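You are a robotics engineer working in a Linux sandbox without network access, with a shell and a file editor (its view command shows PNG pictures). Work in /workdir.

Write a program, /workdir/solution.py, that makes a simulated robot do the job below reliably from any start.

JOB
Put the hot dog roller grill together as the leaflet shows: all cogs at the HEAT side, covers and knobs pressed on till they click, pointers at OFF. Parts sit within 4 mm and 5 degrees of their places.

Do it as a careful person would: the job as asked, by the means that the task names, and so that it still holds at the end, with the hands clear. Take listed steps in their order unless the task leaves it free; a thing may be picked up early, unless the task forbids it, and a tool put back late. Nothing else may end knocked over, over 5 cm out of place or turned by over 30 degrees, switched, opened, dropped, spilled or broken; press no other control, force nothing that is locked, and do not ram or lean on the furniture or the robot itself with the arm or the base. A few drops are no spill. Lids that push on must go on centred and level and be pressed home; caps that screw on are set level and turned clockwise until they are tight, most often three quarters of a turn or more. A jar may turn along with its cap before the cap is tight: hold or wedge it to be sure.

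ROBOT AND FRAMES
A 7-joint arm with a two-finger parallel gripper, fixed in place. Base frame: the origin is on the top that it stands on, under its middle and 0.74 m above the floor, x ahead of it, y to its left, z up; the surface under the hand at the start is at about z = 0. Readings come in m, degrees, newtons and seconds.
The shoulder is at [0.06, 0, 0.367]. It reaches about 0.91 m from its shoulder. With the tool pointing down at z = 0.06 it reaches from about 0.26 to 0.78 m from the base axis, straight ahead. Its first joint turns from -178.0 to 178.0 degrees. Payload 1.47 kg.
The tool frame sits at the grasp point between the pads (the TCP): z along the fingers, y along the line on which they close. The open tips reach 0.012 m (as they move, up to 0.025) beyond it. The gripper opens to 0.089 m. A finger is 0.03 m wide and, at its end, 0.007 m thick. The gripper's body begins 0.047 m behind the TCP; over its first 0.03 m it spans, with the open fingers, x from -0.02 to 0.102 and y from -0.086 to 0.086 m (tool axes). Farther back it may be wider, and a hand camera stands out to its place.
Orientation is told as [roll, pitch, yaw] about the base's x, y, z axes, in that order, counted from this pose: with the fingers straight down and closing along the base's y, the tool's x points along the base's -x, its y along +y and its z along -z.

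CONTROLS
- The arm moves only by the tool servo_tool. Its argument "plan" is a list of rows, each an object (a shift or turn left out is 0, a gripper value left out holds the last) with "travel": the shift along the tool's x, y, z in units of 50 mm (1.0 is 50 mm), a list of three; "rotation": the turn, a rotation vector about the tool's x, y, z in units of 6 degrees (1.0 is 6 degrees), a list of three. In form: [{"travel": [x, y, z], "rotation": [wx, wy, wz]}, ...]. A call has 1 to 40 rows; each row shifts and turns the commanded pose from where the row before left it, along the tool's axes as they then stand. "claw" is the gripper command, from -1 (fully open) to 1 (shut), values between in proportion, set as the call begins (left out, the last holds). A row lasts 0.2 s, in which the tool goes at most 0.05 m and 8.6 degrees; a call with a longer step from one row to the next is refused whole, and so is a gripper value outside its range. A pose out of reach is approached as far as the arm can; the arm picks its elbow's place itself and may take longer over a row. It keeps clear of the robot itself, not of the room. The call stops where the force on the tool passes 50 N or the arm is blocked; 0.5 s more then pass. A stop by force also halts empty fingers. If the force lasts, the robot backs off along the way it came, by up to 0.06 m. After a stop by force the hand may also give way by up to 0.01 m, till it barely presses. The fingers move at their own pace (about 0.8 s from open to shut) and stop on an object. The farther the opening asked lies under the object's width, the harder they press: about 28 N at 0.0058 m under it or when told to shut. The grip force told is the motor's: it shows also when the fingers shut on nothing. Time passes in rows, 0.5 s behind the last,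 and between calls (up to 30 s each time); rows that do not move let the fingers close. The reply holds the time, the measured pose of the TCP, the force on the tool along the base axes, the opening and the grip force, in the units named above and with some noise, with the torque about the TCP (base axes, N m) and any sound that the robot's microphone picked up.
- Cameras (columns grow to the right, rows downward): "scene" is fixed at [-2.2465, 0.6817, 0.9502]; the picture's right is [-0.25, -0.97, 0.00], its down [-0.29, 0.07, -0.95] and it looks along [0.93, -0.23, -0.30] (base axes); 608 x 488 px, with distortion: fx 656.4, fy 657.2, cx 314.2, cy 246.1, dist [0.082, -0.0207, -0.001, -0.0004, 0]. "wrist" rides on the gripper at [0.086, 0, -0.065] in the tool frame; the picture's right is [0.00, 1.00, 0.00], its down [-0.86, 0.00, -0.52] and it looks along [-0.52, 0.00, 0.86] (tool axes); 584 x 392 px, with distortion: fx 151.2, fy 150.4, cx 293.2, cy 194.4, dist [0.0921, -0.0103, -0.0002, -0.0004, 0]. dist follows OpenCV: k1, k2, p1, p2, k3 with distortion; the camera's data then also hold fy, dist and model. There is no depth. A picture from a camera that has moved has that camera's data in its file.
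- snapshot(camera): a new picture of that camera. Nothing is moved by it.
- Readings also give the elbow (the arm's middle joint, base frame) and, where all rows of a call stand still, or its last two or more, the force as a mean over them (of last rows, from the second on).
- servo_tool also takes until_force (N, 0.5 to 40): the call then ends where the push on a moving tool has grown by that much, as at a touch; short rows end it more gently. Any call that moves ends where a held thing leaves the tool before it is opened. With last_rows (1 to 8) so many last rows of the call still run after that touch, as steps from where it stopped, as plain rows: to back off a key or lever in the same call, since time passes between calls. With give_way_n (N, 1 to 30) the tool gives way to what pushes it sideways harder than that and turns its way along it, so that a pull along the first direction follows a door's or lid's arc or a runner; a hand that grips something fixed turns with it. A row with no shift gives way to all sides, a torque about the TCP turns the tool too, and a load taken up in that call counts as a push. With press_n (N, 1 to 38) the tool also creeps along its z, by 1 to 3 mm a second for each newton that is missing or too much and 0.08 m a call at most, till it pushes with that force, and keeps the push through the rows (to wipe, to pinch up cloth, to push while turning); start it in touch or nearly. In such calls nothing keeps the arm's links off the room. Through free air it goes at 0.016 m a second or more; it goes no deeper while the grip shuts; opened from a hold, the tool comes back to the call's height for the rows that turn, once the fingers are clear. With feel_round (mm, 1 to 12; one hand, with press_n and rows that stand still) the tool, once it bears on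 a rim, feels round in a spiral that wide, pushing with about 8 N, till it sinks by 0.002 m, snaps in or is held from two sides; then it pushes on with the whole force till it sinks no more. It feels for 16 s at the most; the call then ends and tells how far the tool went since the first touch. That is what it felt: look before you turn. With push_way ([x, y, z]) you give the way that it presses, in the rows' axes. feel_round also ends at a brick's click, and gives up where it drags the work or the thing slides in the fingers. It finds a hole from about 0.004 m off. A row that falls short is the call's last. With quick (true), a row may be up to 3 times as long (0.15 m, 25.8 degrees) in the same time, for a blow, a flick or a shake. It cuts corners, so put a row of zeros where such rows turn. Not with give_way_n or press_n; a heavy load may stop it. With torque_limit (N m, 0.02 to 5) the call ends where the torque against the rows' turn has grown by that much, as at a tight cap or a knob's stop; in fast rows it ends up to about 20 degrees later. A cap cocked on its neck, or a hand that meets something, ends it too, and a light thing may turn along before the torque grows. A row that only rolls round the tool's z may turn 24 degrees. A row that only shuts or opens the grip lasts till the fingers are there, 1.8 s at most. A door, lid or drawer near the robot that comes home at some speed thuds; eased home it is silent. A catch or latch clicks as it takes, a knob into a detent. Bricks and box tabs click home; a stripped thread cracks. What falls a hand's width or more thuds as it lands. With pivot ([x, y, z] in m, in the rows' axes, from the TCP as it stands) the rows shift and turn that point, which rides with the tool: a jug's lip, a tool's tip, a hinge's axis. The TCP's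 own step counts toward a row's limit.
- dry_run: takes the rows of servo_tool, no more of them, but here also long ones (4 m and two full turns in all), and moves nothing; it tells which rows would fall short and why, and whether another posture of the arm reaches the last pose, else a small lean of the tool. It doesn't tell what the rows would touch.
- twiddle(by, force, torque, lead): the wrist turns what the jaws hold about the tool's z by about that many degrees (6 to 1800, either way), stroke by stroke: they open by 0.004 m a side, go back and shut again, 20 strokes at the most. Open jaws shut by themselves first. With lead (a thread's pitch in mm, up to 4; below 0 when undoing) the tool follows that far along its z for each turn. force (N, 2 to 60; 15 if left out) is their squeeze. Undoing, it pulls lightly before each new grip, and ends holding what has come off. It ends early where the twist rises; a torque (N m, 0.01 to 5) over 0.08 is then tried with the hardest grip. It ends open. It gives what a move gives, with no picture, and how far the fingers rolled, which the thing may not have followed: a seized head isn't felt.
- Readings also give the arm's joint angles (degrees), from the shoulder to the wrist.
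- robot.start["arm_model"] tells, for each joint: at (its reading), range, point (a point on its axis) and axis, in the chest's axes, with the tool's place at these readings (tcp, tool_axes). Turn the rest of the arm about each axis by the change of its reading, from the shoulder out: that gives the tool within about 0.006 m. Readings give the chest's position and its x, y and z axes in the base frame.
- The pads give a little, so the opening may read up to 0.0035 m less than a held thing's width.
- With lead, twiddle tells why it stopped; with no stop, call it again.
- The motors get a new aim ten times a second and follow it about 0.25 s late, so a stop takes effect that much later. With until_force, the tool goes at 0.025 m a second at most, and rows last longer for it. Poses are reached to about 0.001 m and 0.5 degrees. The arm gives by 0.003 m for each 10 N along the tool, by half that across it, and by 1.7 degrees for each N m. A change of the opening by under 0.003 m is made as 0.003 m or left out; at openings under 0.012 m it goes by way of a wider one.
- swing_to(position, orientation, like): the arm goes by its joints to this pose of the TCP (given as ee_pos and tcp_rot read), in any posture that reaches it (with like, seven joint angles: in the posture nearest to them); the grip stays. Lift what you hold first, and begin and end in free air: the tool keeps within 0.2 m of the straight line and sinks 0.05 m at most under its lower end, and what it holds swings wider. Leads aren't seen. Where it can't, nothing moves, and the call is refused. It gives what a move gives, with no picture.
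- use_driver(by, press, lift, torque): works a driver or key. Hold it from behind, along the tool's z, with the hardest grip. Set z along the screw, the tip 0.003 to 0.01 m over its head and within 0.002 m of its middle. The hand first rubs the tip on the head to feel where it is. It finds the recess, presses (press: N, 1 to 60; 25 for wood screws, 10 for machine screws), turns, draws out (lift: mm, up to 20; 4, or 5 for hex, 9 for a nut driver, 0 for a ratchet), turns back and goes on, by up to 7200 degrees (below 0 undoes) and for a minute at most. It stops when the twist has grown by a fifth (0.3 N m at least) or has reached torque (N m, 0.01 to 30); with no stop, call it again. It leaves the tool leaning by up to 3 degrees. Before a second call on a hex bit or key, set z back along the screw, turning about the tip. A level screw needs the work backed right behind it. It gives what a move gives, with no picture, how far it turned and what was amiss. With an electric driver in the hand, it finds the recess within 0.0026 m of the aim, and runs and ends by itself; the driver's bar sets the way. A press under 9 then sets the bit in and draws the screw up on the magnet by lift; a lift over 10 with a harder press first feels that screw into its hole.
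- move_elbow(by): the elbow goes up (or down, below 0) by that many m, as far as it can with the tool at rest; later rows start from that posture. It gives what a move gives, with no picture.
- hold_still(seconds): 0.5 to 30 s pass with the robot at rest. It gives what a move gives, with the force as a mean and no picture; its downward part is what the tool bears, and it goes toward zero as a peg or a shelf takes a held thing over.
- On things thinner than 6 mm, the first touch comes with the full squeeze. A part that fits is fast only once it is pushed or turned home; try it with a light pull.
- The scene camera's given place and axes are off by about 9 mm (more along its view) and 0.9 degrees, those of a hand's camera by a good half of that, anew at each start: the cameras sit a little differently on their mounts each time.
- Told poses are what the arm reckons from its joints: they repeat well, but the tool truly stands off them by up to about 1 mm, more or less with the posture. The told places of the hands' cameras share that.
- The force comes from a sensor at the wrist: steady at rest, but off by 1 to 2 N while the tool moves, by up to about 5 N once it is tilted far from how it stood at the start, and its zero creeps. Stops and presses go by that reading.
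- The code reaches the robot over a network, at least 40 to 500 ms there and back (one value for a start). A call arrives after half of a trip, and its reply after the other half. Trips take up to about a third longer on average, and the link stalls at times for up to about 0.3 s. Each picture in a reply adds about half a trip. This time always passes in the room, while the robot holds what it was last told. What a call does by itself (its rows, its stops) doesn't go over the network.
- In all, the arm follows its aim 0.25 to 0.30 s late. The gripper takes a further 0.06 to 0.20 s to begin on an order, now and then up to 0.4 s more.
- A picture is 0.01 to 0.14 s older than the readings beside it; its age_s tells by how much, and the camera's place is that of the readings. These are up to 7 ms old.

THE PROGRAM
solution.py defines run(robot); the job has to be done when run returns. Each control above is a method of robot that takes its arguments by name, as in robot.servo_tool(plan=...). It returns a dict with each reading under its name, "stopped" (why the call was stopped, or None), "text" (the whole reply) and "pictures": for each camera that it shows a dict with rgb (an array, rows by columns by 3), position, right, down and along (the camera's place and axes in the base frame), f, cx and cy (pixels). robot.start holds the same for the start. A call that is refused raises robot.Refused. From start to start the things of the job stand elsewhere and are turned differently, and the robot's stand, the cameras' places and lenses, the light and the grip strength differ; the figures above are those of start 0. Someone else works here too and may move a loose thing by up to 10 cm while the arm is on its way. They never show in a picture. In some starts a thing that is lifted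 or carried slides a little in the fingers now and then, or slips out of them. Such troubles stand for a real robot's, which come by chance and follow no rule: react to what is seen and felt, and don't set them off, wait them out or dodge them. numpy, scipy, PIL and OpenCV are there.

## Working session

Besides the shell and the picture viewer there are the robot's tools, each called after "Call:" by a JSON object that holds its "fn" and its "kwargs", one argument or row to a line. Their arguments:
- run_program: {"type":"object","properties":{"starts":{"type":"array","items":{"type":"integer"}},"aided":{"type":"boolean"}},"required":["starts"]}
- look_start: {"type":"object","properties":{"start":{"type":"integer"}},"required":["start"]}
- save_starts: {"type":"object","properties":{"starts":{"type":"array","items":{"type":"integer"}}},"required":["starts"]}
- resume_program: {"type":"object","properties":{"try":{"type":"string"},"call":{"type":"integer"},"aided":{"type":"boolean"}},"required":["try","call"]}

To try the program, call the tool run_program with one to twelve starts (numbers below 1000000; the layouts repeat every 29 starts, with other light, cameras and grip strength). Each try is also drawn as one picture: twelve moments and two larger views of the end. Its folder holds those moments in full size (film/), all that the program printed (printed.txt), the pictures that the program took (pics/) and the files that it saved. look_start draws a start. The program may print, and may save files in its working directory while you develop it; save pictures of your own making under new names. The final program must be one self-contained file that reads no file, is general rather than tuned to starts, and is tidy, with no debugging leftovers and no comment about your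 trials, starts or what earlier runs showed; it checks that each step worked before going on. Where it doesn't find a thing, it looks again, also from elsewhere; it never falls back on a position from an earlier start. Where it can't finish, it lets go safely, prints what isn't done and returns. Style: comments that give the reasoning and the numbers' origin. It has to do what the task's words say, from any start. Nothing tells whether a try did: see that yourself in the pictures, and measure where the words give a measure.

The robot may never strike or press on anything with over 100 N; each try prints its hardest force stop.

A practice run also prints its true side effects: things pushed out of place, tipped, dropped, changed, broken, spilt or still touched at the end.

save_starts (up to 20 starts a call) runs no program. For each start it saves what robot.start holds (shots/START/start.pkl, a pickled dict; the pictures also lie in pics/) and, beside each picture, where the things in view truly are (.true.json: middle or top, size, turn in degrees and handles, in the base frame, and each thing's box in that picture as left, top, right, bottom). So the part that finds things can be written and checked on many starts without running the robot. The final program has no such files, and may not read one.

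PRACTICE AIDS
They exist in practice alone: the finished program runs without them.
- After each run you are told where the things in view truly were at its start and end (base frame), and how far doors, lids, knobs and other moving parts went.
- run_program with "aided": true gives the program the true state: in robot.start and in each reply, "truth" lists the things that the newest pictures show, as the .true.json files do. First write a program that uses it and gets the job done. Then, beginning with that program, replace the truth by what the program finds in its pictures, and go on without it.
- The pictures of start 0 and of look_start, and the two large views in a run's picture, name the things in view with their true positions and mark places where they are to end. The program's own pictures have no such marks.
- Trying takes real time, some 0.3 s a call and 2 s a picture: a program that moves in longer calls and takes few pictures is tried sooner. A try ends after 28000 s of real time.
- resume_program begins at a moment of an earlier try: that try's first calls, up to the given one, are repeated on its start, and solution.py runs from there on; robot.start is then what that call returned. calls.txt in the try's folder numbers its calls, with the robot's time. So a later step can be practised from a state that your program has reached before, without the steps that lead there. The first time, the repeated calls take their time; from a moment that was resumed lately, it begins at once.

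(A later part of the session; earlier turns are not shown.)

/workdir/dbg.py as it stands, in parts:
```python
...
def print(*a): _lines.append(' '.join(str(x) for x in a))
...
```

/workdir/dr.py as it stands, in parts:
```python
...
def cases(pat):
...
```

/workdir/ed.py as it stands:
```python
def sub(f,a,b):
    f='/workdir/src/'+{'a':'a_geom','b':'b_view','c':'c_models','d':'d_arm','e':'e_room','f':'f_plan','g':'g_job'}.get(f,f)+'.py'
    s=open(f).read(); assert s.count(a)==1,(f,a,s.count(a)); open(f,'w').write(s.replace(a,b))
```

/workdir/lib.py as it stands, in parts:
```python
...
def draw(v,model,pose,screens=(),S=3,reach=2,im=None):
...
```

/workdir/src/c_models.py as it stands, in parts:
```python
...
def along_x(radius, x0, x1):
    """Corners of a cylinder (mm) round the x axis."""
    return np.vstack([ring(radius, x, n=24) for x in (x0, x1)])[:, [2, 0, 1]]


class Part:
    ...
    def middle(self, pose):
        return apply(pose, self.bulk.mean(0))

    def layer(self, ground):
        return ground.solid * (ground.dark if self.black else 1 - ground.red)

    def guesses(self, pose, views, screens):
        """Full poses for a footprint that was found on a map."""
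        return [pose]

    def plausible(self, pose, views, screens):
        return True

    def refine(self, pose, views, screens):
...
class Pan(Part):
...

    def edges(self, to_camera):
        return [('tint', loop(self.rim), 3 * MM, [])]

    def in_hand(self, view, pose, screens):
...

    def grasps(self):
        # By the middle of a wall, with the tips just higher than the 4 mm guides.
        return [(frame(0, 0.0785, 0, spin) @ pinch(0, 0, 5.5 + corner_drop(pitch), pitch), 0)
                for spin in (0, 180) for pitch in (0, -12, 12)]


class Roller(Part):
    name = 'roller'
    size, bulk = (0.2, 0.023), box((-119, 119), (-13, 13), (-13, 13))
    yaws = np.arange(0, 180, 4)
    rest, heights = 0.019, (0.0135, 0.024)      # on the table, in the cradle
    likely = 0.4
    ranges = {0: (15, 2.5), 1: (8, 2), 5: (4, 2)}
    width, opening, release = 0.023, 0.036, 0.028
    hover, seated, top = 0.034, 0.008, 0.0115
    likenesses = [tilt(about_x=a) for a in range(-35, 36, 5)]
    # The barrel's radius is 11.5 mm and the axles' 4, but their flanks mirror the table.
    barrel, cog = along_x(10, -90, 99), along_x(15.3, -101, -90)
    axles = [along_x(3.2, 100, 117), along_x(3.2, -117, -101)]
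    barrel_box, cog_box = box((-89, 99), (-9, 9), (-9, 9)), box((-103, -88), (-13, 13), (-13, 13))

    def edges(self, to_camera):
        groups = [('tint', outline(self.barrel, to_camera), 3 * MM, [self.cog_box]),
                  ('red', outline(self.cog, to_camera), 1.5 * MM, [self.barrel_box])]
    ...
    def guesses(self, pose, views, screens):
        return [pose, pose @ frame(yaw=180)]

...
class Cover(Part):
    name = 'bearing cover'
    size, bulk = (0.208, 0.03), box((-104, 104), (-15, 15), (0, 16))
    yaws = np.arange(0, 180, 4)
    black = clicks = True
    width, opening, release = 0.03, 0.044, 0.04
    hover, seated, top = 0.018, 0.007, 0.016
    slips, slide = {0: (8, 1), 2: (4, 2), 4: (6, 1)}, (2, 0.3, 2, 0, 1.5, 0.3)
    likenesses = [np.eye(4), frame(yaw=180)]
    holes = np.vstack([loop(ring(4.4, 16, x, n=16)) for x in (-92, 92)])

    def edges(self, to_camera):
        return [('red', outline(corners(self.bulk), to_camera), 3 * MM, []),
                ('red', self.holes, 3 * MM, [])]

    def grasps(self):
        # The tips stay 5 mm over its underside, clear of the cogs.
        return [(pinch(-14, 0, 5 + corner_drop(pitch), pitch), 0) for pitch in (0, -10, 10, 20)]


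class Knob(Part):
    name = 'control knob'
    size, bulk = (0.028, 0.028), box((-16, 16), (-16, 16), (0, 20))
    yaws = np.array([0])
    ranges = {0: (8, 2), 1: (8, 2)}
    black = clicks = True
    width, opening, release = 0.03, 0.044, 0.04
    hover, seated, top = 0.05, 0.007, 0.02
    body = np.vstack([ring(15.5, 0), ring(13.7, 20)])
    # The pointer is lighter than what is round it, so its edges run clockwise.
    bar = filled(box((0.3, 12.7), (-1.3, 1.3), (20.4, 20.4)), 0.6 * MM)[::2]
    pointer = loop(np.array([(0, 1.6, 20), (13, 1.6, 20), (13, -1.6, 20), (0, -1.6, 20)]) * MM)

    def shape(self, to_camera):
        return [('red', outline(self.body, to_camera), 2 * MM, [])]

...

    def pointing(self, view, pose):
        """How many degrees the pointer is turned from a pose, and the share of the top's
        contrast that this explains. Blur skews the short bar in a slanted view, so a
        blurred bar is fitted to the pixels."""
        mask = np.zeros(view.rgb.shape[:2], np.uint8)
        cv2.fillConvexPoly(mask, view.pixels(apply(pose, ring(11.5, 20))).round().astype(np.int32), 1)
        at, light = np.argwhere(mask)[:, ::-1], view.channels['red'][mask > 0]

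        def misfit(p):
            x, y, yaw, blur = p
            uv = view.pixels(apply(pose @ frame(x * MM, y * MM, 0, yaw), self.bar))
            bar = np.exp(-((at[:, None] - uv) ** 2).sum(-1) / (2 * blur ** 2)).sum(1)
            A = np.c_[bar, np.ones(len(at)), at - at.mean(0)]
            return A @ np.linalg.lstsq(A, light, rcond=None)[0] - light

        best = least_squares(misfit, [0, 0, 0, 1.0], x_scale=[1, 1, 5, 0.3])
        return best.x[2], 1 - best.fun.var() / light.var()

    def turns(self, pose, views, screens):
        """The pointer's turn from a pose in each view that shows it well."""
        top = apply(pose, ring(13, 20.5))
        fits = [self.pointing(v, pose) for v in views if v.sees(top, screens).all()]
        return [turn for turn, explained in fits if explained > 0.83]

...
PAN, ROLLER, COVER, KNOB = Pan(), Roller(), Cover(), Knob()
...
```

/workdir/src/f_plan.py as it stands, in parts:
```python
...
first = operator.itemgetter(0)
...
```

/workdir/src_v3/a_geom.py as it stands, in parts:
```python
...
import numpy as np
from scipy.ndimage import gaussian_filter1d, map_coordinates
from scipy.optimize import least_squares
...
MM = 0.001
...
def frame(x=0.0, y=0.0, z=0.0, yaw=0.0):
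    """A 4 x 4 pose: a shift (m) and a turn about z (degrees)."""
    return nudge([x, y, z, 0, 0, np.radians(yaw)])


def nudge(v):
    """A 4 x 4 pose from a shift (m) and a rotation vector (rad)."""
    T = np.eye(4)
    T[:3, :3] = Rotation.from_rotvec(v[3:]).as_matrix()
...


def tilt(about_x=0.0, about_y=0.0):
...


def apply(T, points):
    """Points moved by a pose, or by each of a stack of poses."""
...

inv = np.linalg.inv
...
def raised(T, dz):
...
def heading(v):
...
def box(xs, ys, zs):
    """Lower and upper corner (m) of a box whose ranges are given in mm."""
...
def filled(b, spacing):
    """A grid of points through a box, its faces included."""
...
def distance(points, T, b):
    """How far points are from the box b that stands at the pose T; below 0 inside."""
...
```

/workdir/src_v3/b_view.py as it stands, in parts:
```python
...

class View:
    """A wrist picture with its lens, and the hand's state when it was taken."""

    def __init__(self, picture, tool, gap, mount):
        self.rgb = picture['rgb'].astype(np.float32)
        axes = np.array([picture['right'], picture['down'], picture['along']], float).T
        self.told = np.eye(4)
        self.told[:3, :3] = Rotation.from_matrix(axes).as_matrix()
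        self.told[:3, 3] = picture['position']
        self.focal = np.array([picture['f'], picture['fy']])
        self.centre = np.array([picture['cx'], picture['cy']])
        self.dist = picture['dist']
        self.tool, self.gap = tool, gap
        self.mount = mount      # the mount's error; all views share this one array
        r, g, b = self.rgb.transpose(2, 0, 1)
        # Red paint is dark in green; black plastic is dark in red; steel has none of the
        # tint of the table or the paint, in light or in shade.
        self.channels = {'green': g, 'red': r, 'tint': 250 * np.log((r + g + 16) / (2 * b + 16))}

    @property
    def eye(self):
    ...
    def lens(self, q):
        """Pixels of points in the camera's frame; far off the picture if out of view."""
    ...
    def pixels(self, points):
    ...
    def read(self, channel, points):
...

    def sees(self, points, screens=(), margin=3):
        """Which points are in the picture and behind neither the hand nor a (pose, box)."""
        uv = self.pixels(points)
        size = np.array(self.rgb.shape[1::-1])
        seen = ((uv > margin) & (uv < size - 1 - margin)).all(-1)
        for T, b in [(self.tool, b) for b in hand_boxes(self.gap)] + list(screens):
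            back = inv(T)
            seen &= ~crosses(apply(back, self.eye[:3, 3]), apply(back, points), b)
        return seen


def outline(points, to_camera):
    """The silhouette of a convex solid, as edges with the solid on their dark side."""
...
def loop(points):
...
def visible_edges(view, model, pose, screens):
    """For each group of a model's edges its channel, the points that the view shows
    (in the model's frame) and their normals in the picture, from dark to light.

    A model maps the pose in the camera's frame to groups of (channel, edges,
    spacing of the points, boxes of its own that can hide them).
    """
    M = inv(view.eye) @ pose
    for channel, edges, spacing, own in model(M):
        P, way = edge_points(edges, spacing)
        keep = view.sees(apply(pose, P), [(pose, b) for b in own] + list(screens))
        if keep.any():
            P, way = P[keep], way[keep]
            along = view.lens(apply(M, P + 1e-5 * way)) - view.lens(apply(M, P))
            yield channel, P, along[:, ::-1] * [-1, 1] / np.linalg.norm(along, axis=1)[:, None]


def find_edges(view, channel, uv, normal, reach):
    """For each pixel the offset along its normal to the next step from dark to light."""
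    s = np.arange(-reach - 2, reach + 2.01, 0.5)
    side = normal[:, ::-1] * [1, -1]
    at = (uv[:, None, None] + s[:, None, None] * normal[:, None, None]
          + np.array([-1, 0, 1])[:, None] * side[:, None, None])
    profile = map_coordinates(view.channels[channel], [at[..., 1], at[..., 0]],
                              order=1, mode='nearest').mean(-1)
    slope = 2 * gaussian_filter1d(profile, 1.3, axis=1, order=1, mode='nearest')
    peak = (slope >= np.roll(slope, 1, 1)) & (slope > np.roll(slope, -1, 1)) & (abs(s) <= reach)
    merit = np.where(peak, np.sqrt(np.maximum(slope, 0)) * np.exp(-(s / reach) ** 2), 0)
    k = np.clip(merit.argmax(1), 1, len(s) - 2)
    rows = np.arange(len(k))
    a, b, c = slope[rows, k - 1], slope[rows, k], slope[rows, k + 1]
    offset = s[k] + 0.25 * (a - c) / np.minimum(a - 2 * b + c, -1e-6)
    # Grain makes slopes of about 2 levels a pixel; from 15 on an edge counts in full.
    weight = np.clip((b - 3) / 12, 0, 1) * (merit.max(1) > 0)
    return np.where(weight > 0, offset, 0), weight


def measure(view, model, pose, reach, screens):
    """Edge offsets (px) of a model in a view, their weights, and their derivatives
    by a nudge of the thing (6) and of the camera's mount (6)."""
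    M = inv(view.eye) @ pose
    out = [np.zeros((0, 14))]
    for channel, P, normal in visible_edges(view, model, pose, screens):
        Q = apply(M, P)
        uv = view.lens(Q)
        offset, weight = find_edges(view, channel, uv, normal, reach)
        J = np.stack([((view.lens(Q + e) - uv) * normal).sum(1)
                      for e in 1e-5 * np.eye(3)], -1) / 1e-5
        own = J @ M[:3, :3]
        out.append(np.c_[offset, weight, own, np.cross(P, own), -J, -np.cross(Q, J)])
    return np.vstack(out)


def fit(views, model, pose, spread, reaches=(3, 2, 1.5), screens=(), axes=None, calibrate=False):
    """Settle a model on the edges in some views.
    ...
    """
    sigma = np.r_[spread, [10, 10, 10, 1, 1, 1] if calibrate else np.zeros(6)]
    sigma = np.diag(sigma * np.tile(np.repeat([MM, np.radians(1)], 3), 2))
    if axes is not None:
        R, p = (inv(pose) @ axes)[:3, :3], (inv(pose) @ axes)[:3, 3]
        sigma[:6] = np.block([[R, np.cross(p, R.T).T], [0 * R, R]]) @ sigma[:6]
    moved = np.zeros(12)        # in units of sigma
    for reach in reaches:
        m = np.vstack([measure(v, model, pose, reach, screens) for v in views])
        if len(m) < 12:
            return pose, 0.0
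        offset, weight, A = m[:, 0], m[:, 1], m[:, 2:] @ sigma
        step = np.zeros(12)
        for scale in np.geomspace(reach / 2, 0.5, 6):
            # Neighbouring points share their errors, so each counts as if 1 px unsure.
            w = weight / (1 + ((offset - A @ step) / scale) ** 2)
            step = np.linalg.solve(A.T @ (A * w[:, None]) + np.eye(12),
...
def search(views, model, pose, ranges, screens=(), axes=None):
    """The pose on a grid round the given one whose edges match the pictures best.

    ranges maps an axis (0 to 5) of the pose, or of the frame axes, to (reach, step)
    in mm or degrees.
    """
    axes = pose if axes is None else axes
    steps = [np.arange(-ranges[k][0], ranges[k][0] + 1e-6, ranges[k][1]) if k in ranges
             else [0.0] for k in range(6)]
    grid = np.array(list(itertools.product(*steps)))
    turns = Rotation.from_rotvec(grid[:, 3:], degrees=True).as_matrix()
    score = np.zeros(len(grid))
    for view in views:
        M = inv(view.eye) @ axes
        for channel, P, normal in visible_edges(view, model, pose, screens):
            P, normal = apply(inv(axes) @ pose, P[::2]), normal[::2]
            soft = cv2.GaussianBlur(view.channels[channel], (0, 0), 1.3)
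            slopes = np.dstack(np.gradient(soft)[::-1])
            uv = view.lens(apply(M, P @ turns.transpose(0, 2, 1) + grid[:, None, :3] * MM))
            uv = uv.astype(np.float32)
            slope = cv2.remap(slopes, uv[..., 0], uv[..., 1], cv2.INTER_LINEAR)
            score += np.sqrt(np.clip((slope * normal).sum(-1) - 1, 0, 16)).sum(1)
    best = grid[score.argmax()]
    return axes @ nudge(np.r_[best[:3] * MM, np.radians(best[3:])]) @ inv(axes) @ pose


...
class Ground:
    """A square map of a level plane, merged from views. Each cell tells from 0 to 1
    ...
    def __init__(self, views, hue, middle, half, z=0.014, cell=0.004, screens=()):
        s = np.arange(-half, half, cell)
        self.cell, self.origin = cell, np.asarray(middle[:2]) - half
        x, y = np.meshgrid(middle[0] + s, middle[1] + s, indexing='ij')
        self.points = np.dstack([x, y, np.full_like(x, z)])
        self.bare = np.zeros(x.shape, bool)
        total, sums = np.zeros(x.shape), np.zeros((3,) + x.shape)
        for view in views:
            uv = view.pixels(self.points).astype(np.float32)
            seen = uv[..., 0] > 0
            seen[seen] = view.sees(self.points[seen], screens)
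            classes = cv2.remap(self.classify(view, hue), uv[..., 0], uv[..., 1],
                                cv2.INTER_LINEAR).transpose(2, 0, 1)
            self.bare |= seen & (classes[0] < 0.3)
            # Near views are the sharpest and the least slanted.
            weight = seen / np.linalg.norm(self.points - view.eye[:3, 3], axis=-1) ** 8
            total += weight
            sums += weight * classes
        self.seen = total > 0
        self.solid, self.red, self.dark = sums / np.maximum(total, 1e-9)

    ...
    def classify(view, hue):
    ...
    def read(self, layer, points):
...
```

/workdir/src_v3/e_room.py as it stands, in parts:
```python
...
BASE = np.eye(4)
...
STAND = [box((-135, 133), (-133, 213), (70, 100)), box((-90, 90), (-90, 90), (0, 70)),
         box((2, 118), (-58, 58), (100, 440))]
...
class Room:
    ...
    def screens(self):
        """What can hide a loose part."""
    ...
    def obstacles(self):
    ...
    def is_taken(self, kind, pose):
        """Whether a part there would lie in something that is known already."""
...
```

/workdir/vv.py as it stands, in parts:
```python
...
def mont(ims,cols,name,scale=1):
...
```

View /workdir/v/b.png

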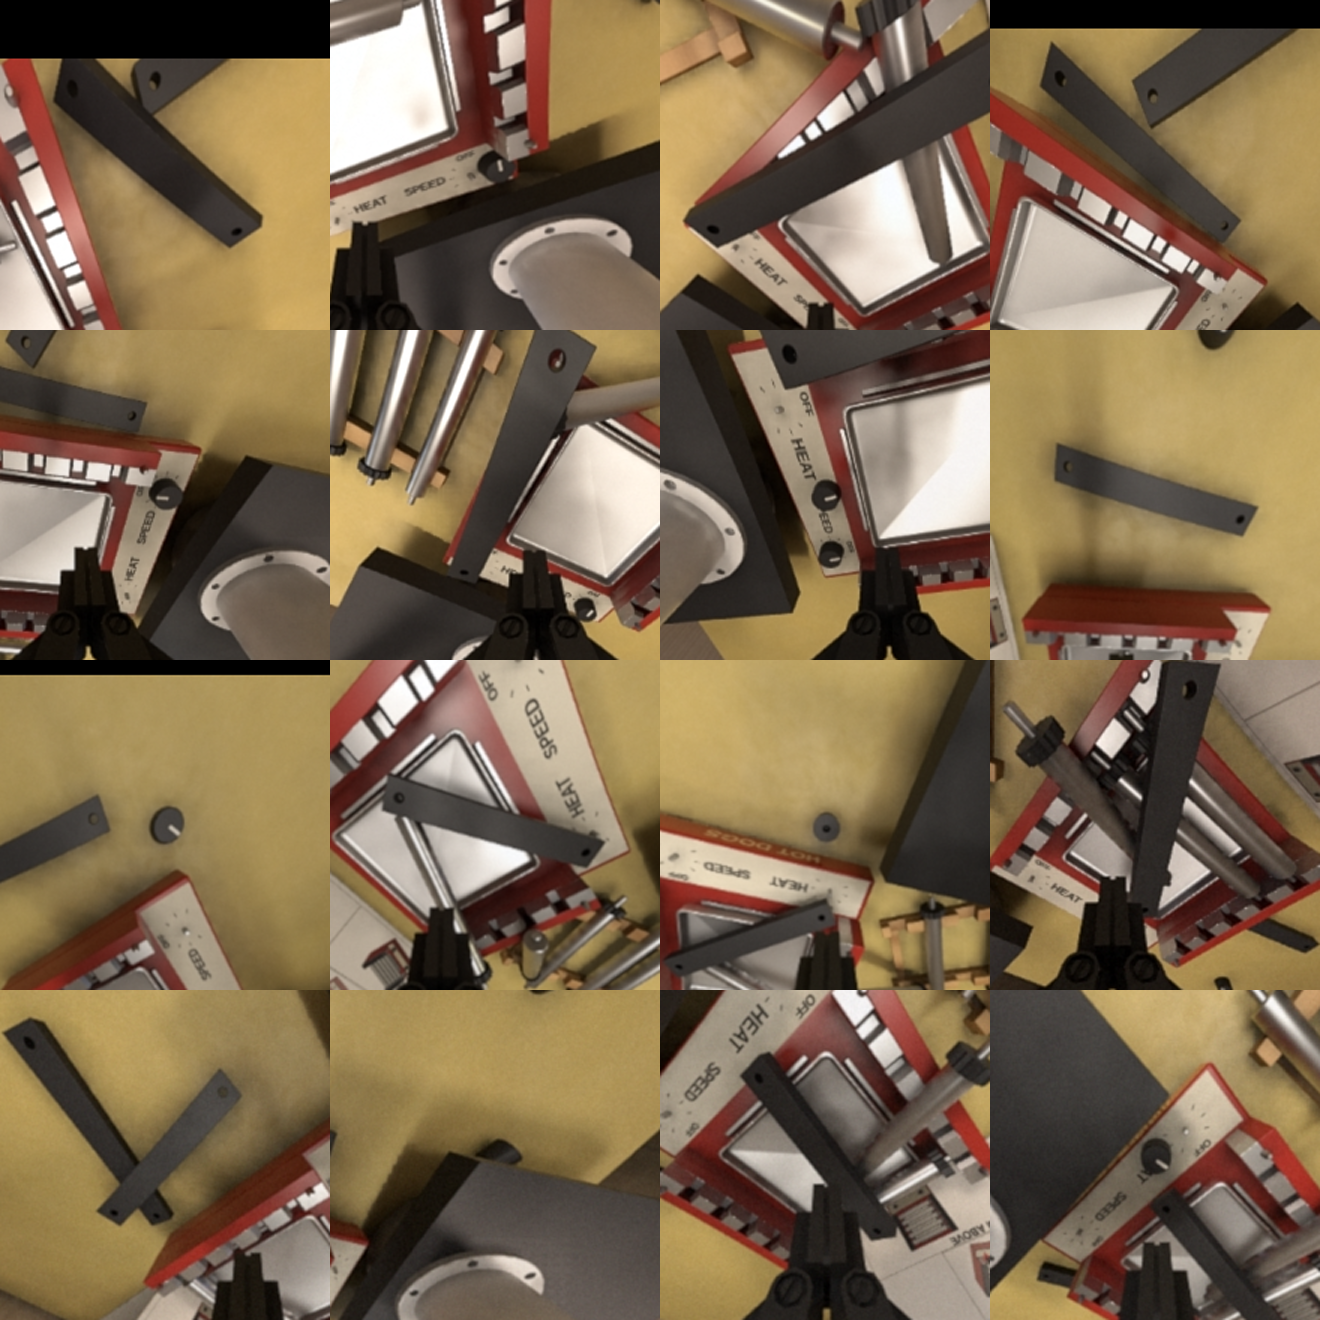

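```bash
cd /workdir && python3 - <<'E'
from ed import sub
import re
sub('a','''from scipy.ndimage import gaussian_filter1d, map_coordinates''','''from scipy.ndimage import gaussian_filter, gaussian_filter1d, label, map_coordinates''')
sub('b','''        # tint of the table or the paint, in light or in shade.
        self.channels = {'green': g, 'red': r, 'tint': 250 * np.log((r + g + 16) / (2 * b + 16))}
''','''        # tint of the table or the paint, in light or in shade. Before an unknown background
        # any change of colour counts.
        self.channels = {'green': g, 'red': r, 'tint': 250 * np.log((r + g + 16) / (2 * b + 16)),
                         'any': 18 * np.sqrt(self.rgb)}
        self.slopes = {}
''')
sub('b','''    def sees(self, points, screens=(), margin=3):''','''    def steepness(self, channel, uv, normal):
        """How fast a channel rises along normals at pixels; for 'any', how much faster the
        colour changes along them than across."""
        if channel not in self.slopes:
            gy, gx = np.gradient(cv2.GaussianBlur(self.channels[channel], (0, 0), 1.3), axis=(0, 1))
            self.slopes[channel] = np.dstack([gx, gy] if gx.ndim == 2 else
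                                             [(a * b).mean(2) for a, b in ((gx, gx), (gx, gy), (gy, gy))])
        slope = sample(self.slopes[channel], uv)
        if channel != 'any':
            return (slope * normal).sum(-1)
        x, y = normal.T
        along, across = (np.sqrt(abs((slope * np.c_[a * a, 2 * a * b, b * b]).sum(-1))) for a, b in ((x, y), (y, -x)))
        return along - 2 * across

    def sees(self, points, screens=(), margin=3):''')
sub('b','''class View:''','''def sample(image, uv):
    """An image's values at a table of pixels."""
    return cv2.remap(image, uv.astype(np.float32), None, cv2.INTER_LINEAR)


class View:''')
sub('b','''    profile = map_coordinates(view.channels[channel], [at[..., 1], at[..., 0]],
                              order=1, mode='nearest').mean(-1)
    slope = 2 * gaussian_filter1d(profile, 1.3, axis=1, order=1, mode='nearest')
''','''    profile = np.array([map_coordinates(plane, [at[..., 1], at[..., 0]], order=1, mode='nearest').mean(-1)
                        for plane in np.moveaxis(np.atleast_3d(view.channels[channel]), 2, 0)])
    slope = 2 * gaussian_filter1d(profile, 1.3, axis=2, order=1, mode='nearest')
    slope = np.sqrt(np.mean(slope ** 2, 0)) if channel == 'any' else slope[0]
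''')
sub('b','''            soft = cv2.GaussianBlur(view.channels[channel], (0, 0), 1.3)
            slopes = np.dstack(np.gradient(soft)[::-1])
            uv = view.lens(apply(M, P @ turns.transpose(0, 2, 1) + grid[:, None, :3] * MM))
            uv = uv.astype(np.float32)
            slope = cv2.remap(slopes, uv[..., 0], uv[..., 1], cv2.INTER_LINEAR)
            score += np.sqrt(np.clip((slope * normal).sum(-1) - 1, 0, 16)).sum(1)
    best = grid[score.argmax()]
    return axes @ nudge(np.r_[best[:3] * MM, np.radians(best[3:])]) @ inv(axes) @ pose
''','''            uv = view.lens(apply(M, P @ turns.transpose(0, 2, 1) + grid[:, None, :3] * MM))
            score += np.sqrt(np.clip(view.steepness(channel, uv, normal) - 1, 0, 16)).sum(1)
    best = grid[score.argmax()]
    return axes @ nudge(np.r_[best[:3] * MM, np.radians(best[3:])]) @ inv(axes) @ pose, score.max()
''')
sub('b','''    """The pose on a grid round the given one whose edges match the pictures best.
''','''    """The pose on a grid round the given one whose edges match the pictures best, and its score.
''')
sub('b','''            uv = view.pixels(self.points).astype(np.float32)
''','''            uv = view.pixels(self.points)
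''')
sub('b','''            classes = cv2.remap(self.classify(view, hue), uv[..., 0], uv[..., 1],
                                cv2.INTER_LINEAR).transpose(2, 0, 1)
''','''            classes = sample(self.classify(view, hue), uv).transpose(2, 0, 1)
''')
sub('b','''        m = np.vstack([measure(v, model, pose, reach, screens) for v in views])''','''        m = np.vstack([np.zeros((0, 14))] + [rows for v in views for rows in measure(v, model, pose, reach, screens)])''')
sub('b','''    out = [np.zeros((0, 14))]
    for channel''','''    for channel''')
sub('b','''        out.append(np.c_[offset, weight, own, np.cross(P, own), -J, -np.cross(Q, J)])
    return np.vstack(out)''','''        yield np.c_[offset, weight, own, np.cross(P, own), -J, -np.cross(Q, J)]''')
for f in ('c_models','e_room'):
    s=open(f'src/{f}.py').read()
    s=re.sub(r'(?m)^(\s+\w+ = search\(.*\))$',r'\1[0]',s); open(f'src/{f}.py','w').write(s)
s=open('src/b_view.py').read()
s+='''

def black_spots(views, hue, middle, screens, known):
    """Frames at the black things within 26 cm of a point, x along their length, the plainest
    first. They lie in the cells that look black in all views, and in no known (pose, box)."""
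    cell, shape = 0.005, (105, 105, 32)
    grid = np.moveaxis(np.indices(shape), 0, -1) * cell + [middle[0] - 0.26, middle[1] - 0.26, 0.007]
    black, count = np.ones(shape), np.zeros(shape)
    for view in views:
        solid, red, dark = Ground.classify(view, hue).transpose(2, 0, 1)
        left = black > 0.2
        seen = np.zeros(shape, bool)
        seen[left] = view.sees(grid[left], screens)
        uv = view.pixels(grid[seen])
        black[seen] = np.minimum(black[seen], map_coordinates(solid * dark * (1 - red), uv.T[::-1], order=1))
        count += seen
    left = (black > 0.2) & (count >= 2)
    left[left] = np.min([distance(grid[left], T, b) for T, b in known], 0) > 0.003
    black *= left * (1 - 1 / np.maximum(count, 1))
    return grid, black
'''
open('src/b_view.py','w').write(s)
E
grep -n "search(" src/*.py | cut -c1-150; cat > t28.py <<'E'
from dr import *
ims=[]
for run,room,kind,p,views,t,strays in cases(sys.argv[1]):
    if kind.name[-4:] not in sys.argv[2] or not views: continue
    grid,black=black_spots(views,room.hue,p[:3,3],room.screens(),room.obstacles())
    black*=distance(grid,*room.table)<-0.01
    sm=gaussian_filter(black,1.0)
    z=sm.argmax(2); im=cv2.applyColorMap((z*8).astype(np.uint8),cv2.COLORMAP_HSV)*np.clip(sm.max(2)/0.6,0,1)[...,None]
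    im=cv2.resize(im.astype(np.uint8),None,fx=2.5,fy=2.5)
    c=(np.array(t['centre'])-grid[0,0,0])/0.005*2.5; cv2.circle(im,(int(c[1]),int(c[0])),3,(255,255,255),-1); cv2.putText(im,run[-2:]+kind.name[-5:],(2,12),0,0.4,(255,255,255)); ims.append(np.pad(im,((1,1),(1,1),(0,0)),constant_values=255))
mont(ims,5,'b')
E
time python3 t28.py 028_start6 "ller over knob"
```

```text
src/b_view.py:201:def search(views, model, pose, ranges, screens=(), axes=None):
src/c_models.py:69:    ranges      where search() looks for it, and slips and slide, how it can move in the fingers.
src/c_models.py:95:        pose = search([view], self.edges, pose, self.slips, screens, view.tool)[0]
src/c_models.py:248:        pose = search(views, self.shape, self.lie(*place, 0, 0), {0: (10, 1.5), 1: (10, 1.5)}, screens)[0]
src/c_models.py:328:        guess = search(views, kind.edges, guess, ranges, screens, level)[0]
src/e_room.py:27:        pose = search([view], grill_edges, seed @ frame(yaw=yaw), ranges, screens)[0]
src/e_room.py:36:        pose = search([view], grill_edges, grill, {0: (21, 3), 1: (21, 3), 2: (10, 5), 5: (2, 2)})[0]
real	0m40.200s
user	1m13.328s
sys	0m1.007s
```

View /workdir/v/b.png

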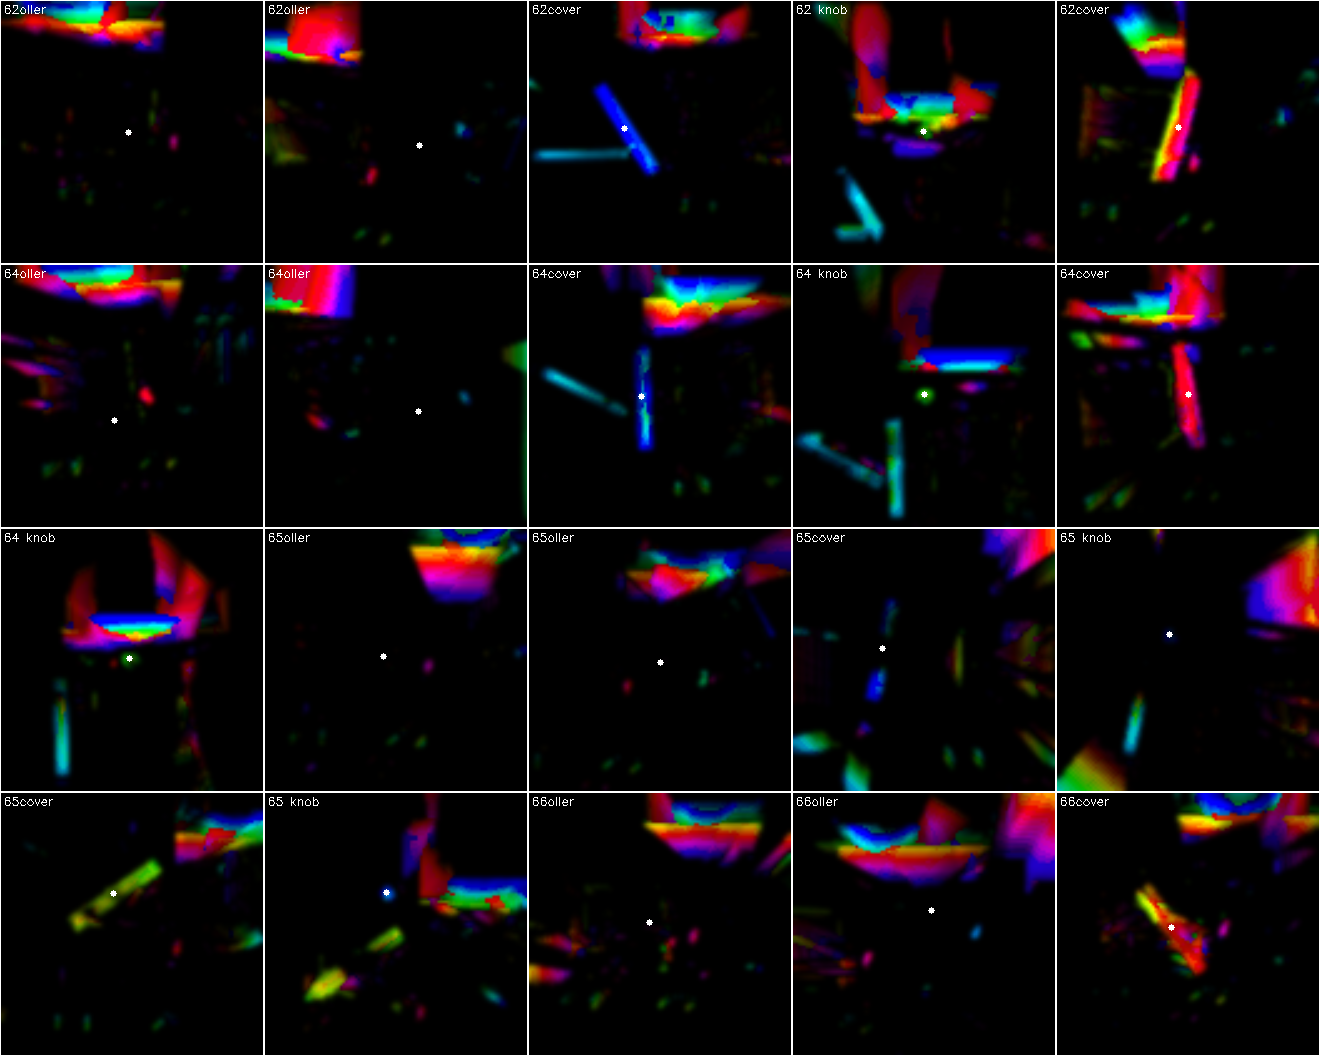

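```bash
cd /workdir && python3 - <<'E'
from ed import sub
s=open('src/b_view.py').read()
s=s[:s.index('def black_spots')]+'''def black_spots(views, hue, middle, screens, known, backdrops):
    """Points in the black things within 26 cm of a place, the plainest first: cells that look
    black in all views, lie in no known (pose, box), and are seen before no black backdrop."""
    shape = (105, 105, 32)
    grid = np.moveaxis(np.indices(shape), 0, -1) * 0.005 + [middle[0] - 0.26, middle[1] - 0.26, 0.007]
    black, count = np.ones(shape), np.zeros(shape)
    for view in views:
        solid, red, dark = Ground.classify(view, hue).transpose(2, 0, 1)
        seen = black > 0
        seen[seen] = view.sees(grid[seen], screens)
        at = view.pixels(grid[seen]).T[::-1]
        black[seen] = np.minimum(black[seen], map_coordinates(solid * dark * (1 - red), at, order=1))
        seen &= black > 0
        count[seen] += view.sees(3 * grid[seen] - 2 * view.eye[:3, 3], backdrops)
    left = (black > 0) & (count >= 2)
    left[left] = np.min([distance(grid[left], T, b) for T, b in known], 0) > 0.003
    black = gaussian_filter(left * black * count, 1)
    spots = []
    while len(spots) < 8 and black.max() > 0.2:
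        spots.append(grid[np.unravel_index(black.argmax(), shape)])
        black[np.linalg.norm(grid - spots[-1], axis=-1) < 0.035] = 0
    return spots
'''
open('src/b_view.py','w').write(s)
sub('a','gaussian_filter1d, label, map','gaussian_filter1d, map')
sub('c','''    def plausible(self, pose, views, screens):
        return True
''','''    def contour(self, to_camera):
        return self.edges(to_camera)

    def plausible(self, pose, views, screens):
        return True
''')
sub('c','''    def edges(self, to_camera):
        return [('tint', loop(self.rim), 3 * MM, [])]
''','''    coarse = {0: (60, 4), 1: (60, 4), 5: (20, 4)}
    fine = {0: (6, 3), 1: (6, 3), 2: (15, 5), 3: (12, 4), 4: (12, 4)}

    def edges(self, to_camera):
        return [('tint', loop(self.rim), 3 * MM, [])]

    def seeds(self, spot, views, screens):
        leans = [(0, 0), (20, 0), (-20, 0), (0, 20), (0, -20)]
        return [spot @ frame(yaw=yaw) @ tilt(*lean) for yaw in (0, 45) for lean in leans]
''')
sub('c','''    def layer(self, ground):
        return super().layer(ground) * (1 - 0.5 * ground.dark)
''','''    def contour(self, to_camera):
        steel = [along_x(11.5, -90, 100), along_x(4, 100, 118), along_x(4, -118, -101)]
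        roots = [box((-103, 102), (-11, 11), (-11, 11))]
        return [self.edges(to_camera)[1]] + [('any', outline(part, to_camera), 3 * MM, own)
                                             for part, own in zip(steel, ([self.cog_box], roots, roots))]

    def seeds(self, spot, views, screens):
        return [spot @ frame(yaw=yaw) @ frame(0.0955) for yaw in range(0, 360, 20)]

    def layer(self, ground):
        return super().layer(ground) * (1 - 0.5 * ground.dark)
''')
sub('c','''    ranges = {0: (15, 2.5), 1: (8, 2), 5: (4, 2)}
''','''    ranges = {0: (15, 2.5), 1: (8, 2), 5: (4, 2)}
    coarse = {1: (4, 4), 2: (8, 8), 4: (45, 3), 5: (10, 2)}
    fine = {0: (9, 3), 1: (4, 2), 2: (9, 3), 4: (4, 2), 5: (2, 1)}
''')
sub('c','''    def grasps(self):
        # The tips stay 5 mm''','''    def seeds(self, spot, views, screens):
        return [spot @ frame(z=-0.008, yaw=yaw) for yaw in range(0, 180, 20)]

    def grasps(self):
        # The tips stay 5 mm''')
sub('c','''    holes = np''','''    coarse = {1: (9, 3), 2: (14, 7), 4: (30, 5), 5: (10, 2.5)}
    fine = {0: (100, 5), 1: (3, 3), 2: (6, 6), 3: (45, 15), 4: (4, 4), 5: (2, 2)}
    holes = np''')
sub('c','''    ranges = {0: (8, 2), 1: (8, 2)}
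''','''    ranges = {0: (8, 2), 1: (8, 2)}
    coarse = {0: (8, 2), 1: (8, 2), 2: (16, 4)}
    fine = {2: (4, 2), 3: (20, 10), 4: (20, 10)}
''')
sub('c','''    def pointing(self, view, pose):''','''    def seeds(self, spot, views, screens):
        pose = search(views, self.shape, raised(spot, -0.01), self.coarse, screens)[0]
        return self.guesses(pose, views, screens)

    def pointing(self, view, pose):''')
s=open('src/c_models.py').read()
s+='''

def locate_tilted(kind, views, pose, screens):
    """Settle a part that may lie on anything, from views on several sides."""
    level = frame(*kind.middle(pose), heading(pose[:, 0]))
    pose = search(views, kind.contour, pose, kind.fine, screens, pose @ frame(*kind.bulk.mean(0)))[0]
    pose, share = fit(views, kind.contour, pose, (5, 5, 5, 10 * kind.black + 5 * (kind is PAN), 5, 5),
                      (4, 3, 2, 1.5), screens, level)
    return pose, share * kind.plausible(pose, views, screens)


def detect_tilted(kind, views, spots, screens):
    """Like detect, for a part that has fallen onto other things near one of some frames."""
    tries = [search(views, kind.contour, seed, kind.coarse, screens, spot)
             for spot in spots for seed in kind.seeds(spot, views, screens)]
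    tries.sort(key=lambda t: -t[1])
    found = [locate_tilted(kind, views, pose, screens) for pose, _ in tries[:6]]
    return sorted(found, key=lambda f: -f[1])
'''
open('src/c_models.py','w').write(s)
E
cat > t28.py <<'E'
from dr import *
import time
ims=[]
for run,room,kind,p,views,t,strays in cases(sys.argv[1]):
    if kind.name[-4:] not in sys.argv[2] or not views: continue
    t0=time.time()
    spots=black_spots(views,room.hue,p[:3,3],room.screens(),room.obstacles(),[(BASE,b) for b in STAND])
    c=np.array(t['centre']); R={ROLLER:0.11,COVER:0.11,KNOB:0.03}[kind]
    spots=[s for s in spots if distance(s,*room.table)<-0.01]
    t1=time.time()
    F=detect_tilted(kind,views,[frame(*s) for s in spots],room.screens())
    print(run[-2:],kind.name[-6:],t['tilt'],[i for i,s in enumerate(spots) if np.linalg.norm(s-c)<R],len(spots),' '.join(f'{np.linalg.norm(kind.middle(q)-c)*1000:.0f}/{sh:.2f}'+('T' if room.is_taken(kind,q) else '') for q,sh in F),f'{t1-t0:.0f}+{time.time()-t1:.0f}s',F and round(np.degrees(np.arccos(F[0][0][2,2]))),flush=True)
    if F:
        v=min(views,key=lambda v:np.linalg.norm(v.eye[:3,3]-c)+1-v.sees(c[None])[0]); u=(v.pixels(c)*2).astype(int)
        im=np.pad(draw(v,kind.contour,F[0][0],room.screens(),S=2),((300,300),(300,300),(0,0)))[u[1]+135:u[1]+465,u[0]+135:u[0]+465]
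        if im.size: ims.append(im)
mont(ims,4,'b')
E
time python3 t28.py 028 "ller over knob"
```

```text
62 roller 38 [5] 8 7/0.55 192/0.45 192/0.45 20/0.45 28/0.35 84/0.00T 2+13s 31
62 roller 142 [4] 8 31/0.48T 59/0.33 12/0.00T 41/0.00 61/0.00 175/0.00T 1+16s 16
62  cover 141 [0, 1, 2, 3, 4, 5, 6, 7] 8 3/0.84 3/0.84 3/0.84 3/0.84 3/0.84 3/0.84 2+17s 5
62 l knob 0 [5] 8 2/0.61T 2/0.56T 2/0.54T 2/0.51T 3/0.48T 1/0.44T 2+1s 80
62  cover 17 [0, 1, 2, 3, 5, 6, 7] 8 1/0.87 1/0.87 1/0.87 1/0.87 1/0.87 1/0.87 2+14s 19
64 roller 130 [0] 8 127/0.43T 114/0.42T 26/0.37 35/0.35 68/0.30T 53/0.30 2+11s 46
64 roller 148 [5] 8 21/0.56T 22/0.55T 190/0.31 191/0.30 57/0.00 215/0.00 1+14s 9
64  cover 0 [2, 5] 8 1/0.84 1/0.83 9/0.64 61/0.62T 237/0.44T 26/0.41 2+10s 1
64 l knob 0 [7] 8 2/0.62T 3/0.61T 2/0.58T 2/0.55T 3/0.55T 3/0.52T 2+2s 94
64  cover 9 [0, 1, 2, 3, 4, 5, 7] 8 1/0.83 1/0.83 1/0.83 1/0.83 1/0.83 1/0.83 2+14s 9
64 l knob 0 [] 8 56/0.52 53/0.39 88/0.38 87/0.36 87/0.35 53/0.35 2+2s 109
65 roller 36 [7] 8 343/0.44T 220/0.37T 309/0.00T 272/0.00T 242/0.00T 264/0.00T 2+19s 7
65 roller 51 [4] 8 204/0.54T 251/0.51T 251/0.50T 250/0.47T 230/0.46T 189/0.00T 1+20s 1
65  cover 180 [0, 1, 2, 6] 8 1/0.98 1/0.98 1/0.98 1/0.98 1/0.97 1/0.97 1+13s 2
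65 l knob 0 [] 8 237/0.52T 234/0.45T 234/0.44T 224/0.43 188/0.38T 181/0.35T 1+2s 34
65  cover 175 [0, 2, 3, 5, 6] 8 1/0.77 1/0.77 1/0.77 1/0.77 1/0.77 1/0.77 2+14s 8
65 l knob 180 [0] 8 1/0.98 4/0.65 3/0.63 3/0.56 4/0.50 6/0.00 2+2s 179
66 roller 24 [0, 3] 8 1/0.81T 71/0.43 71/0.42 20/0.40 41/0.33 57/0.31T 2+17s 42
66 roller 35 [] 8 137/0.00 138/0.00 139/0.00 236/0.00 139/0.00 141/0.00 2+16s 36
66  cover 9 [0, 2, 3, 5, 6, 7] 8 1/0.77T 1/0.76T 299/0.44 292/0.40 287/0.35 289/0.32 2+13s 8
70 roller 18 [0] 8 1/0.86T 1/0.84T 122/0.28 95/0.23T 99/0.00T 100/0.00T 2+16s 42
70 roller 17 [1] 8 248/0.89T 4/0.56 32/0.51 18/0.47T 191/0.33 97/0.00 1+18s 37
70  cover 6 [0, 1, 2, 3, 4, 5, 6, 7] 8 1/0.86 63/0.83T 63/0.83T 63/0.83T 63/0.83T 63/0.83T 2+17s 7
70 l knob 95 [] 8 190/0.45T 189/0.45T 191/0.42T 191/0.41T 193/0.38T 192/0.00T 2+2s 86
70  cover 21 [4, 5, 6, 7] 8 1/0.82 1/0.82 1/0.82 1/0.81 14/0.44T 12/0.30 2+13s 25
70 l knob 0 [] 7 267/0.62T 266/0.61T 264/0.60T 269/0.60T 268/0.59T 270/0.57T 2+2s 72
real	5m51.511s
user	6m30.447s
sys	0m8.665s
```

```bash
cd /workdir && cat > t29.py <<'E'
from dr import *
import copy
C=[]; ims=[]
for run,room,kind,p,views,t,strays in cases('028'):
    if not views: continue
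    c=np.array(t['centre']); q=None
    if kind is ROLLER:
        q=max((search(views,kind.contour,frame(*c,t['yaw']+a)@tilt(about_y=b),{4:(6,1),5:(4,1)},room.screens()) for a in (0,180) for b in range(-48,49,12)),key=lambda x:x[1])
        sc=q[1]; q,sh=fit(views,kind.contour,q[0],(1,1,1,0,1,1),screens=room.screens())
        spots=black_spots(views,room.hue,p[:3,3],room.screens(),room.obstacles(),[(BASE,b) for b in STAND]); cog=apply(q,[-0.0955,0,0])
        print(run[-2:],round(sc),round(sh,2),kind.plausible(q,views,room.screens()),'pitch',round(np.degrees(np.arcsin(q[2,0]))),(min(spots,key=lambda s:np.linalg.norm(s-cog))-cog).round(3),[round(v.sees(apply(q,filled(kind.bulk,0.02)),room.screens()).mean(),1) for v in views])
        v=min(views,key=lambda v:np.linalg.norm(v.eye[:3,3]-c)+1-v.sees(c[None])[0]); u=(v.pixels(c)*2).astype(int)
        ims.append(np.pad(draw(v,kind.contour,q,room.screens(),S=2),((300,300),(300,300),(0,0)))[u[1]+135:u[1]+465,u[0]+135:u[0]+465])
    r=copy.copy(room); r.ground=None
    for v in views: v.slopes={}
    C.append((run,r,kind.name,p,views,t,q))
for x in C: x[1].loose=[(k.name,T) for k,T in x[1].loose]; x[1].placed=[(k.name,T) for k,T in x[1].placed]
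pickle.dump([(a,r.__dict__,k,p,[v.__dict__ for v in V],t,q) for a,r,k,p,V,t,q in C],open('/tmp/drops.pkl','wb'))
mont(ims,4,'b')
E
python3 t29.py
```

```text
62 1039 0.78 True pitch -17 [-0.001  0.     0.011] [np.float64(0.7), np.float64(1.0), np.float64(1.0), np.float64(0.6)]
62 674 0.77 True pitch 25 [0.001 0.005 0.01 ] [np.float64(1.0), np.float64(1.0), np.float64(0.9), np.float64(0.8)]
64 884 0.78 True pitch -32 [-0.004 -0.005  0.001] [np.float64(0.8), np.float64(1.0), np.float64(0.9), np.float64(0.9)]
64 679 0.8 True pitch 12 [-0.004  0.     0.011] [np.float64(1.0), np.float64(0.8), np.float64(1.0), np.float64(0.9)]
65 916 0.86 True pitch -20 [-0.002 -0.001  0.007] [np.float64(0.8), np.float64(0.9), np.float64(0.9), np.float64(0.3)]
65 585 0.72 True pitch 26 [ 0.014 -0.148  0.085] [np.float64(0.7), np.float64(0.9), np.float64(1.0), np.float64(0.5)]
66 1110 0.81 True pitch -19 [-0.    -0.003 -0.001] [np.float64(0.9), np.float64(0.9), np.float64(1.0), np.float64(0.5)]
66 773 0.86 True pitch 10 [-0.198  0.077  0.121] [np.float64(0.7), np.float64(0.9), np.float64(1.0), np.float64(1.0)]
70 1093 0.85 True pitch -18 [0.004 0.002 0.001] [np.float64(1.0), np.float64(0.5), np.float64(0.9), np.float64(0.9)]
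70 837 0.77 True pitch 14 [0.002 0.007 0.005] [np.float64(1.0), np.float64(1.0), np.float64(0.9), np.float64(0.8)]
```

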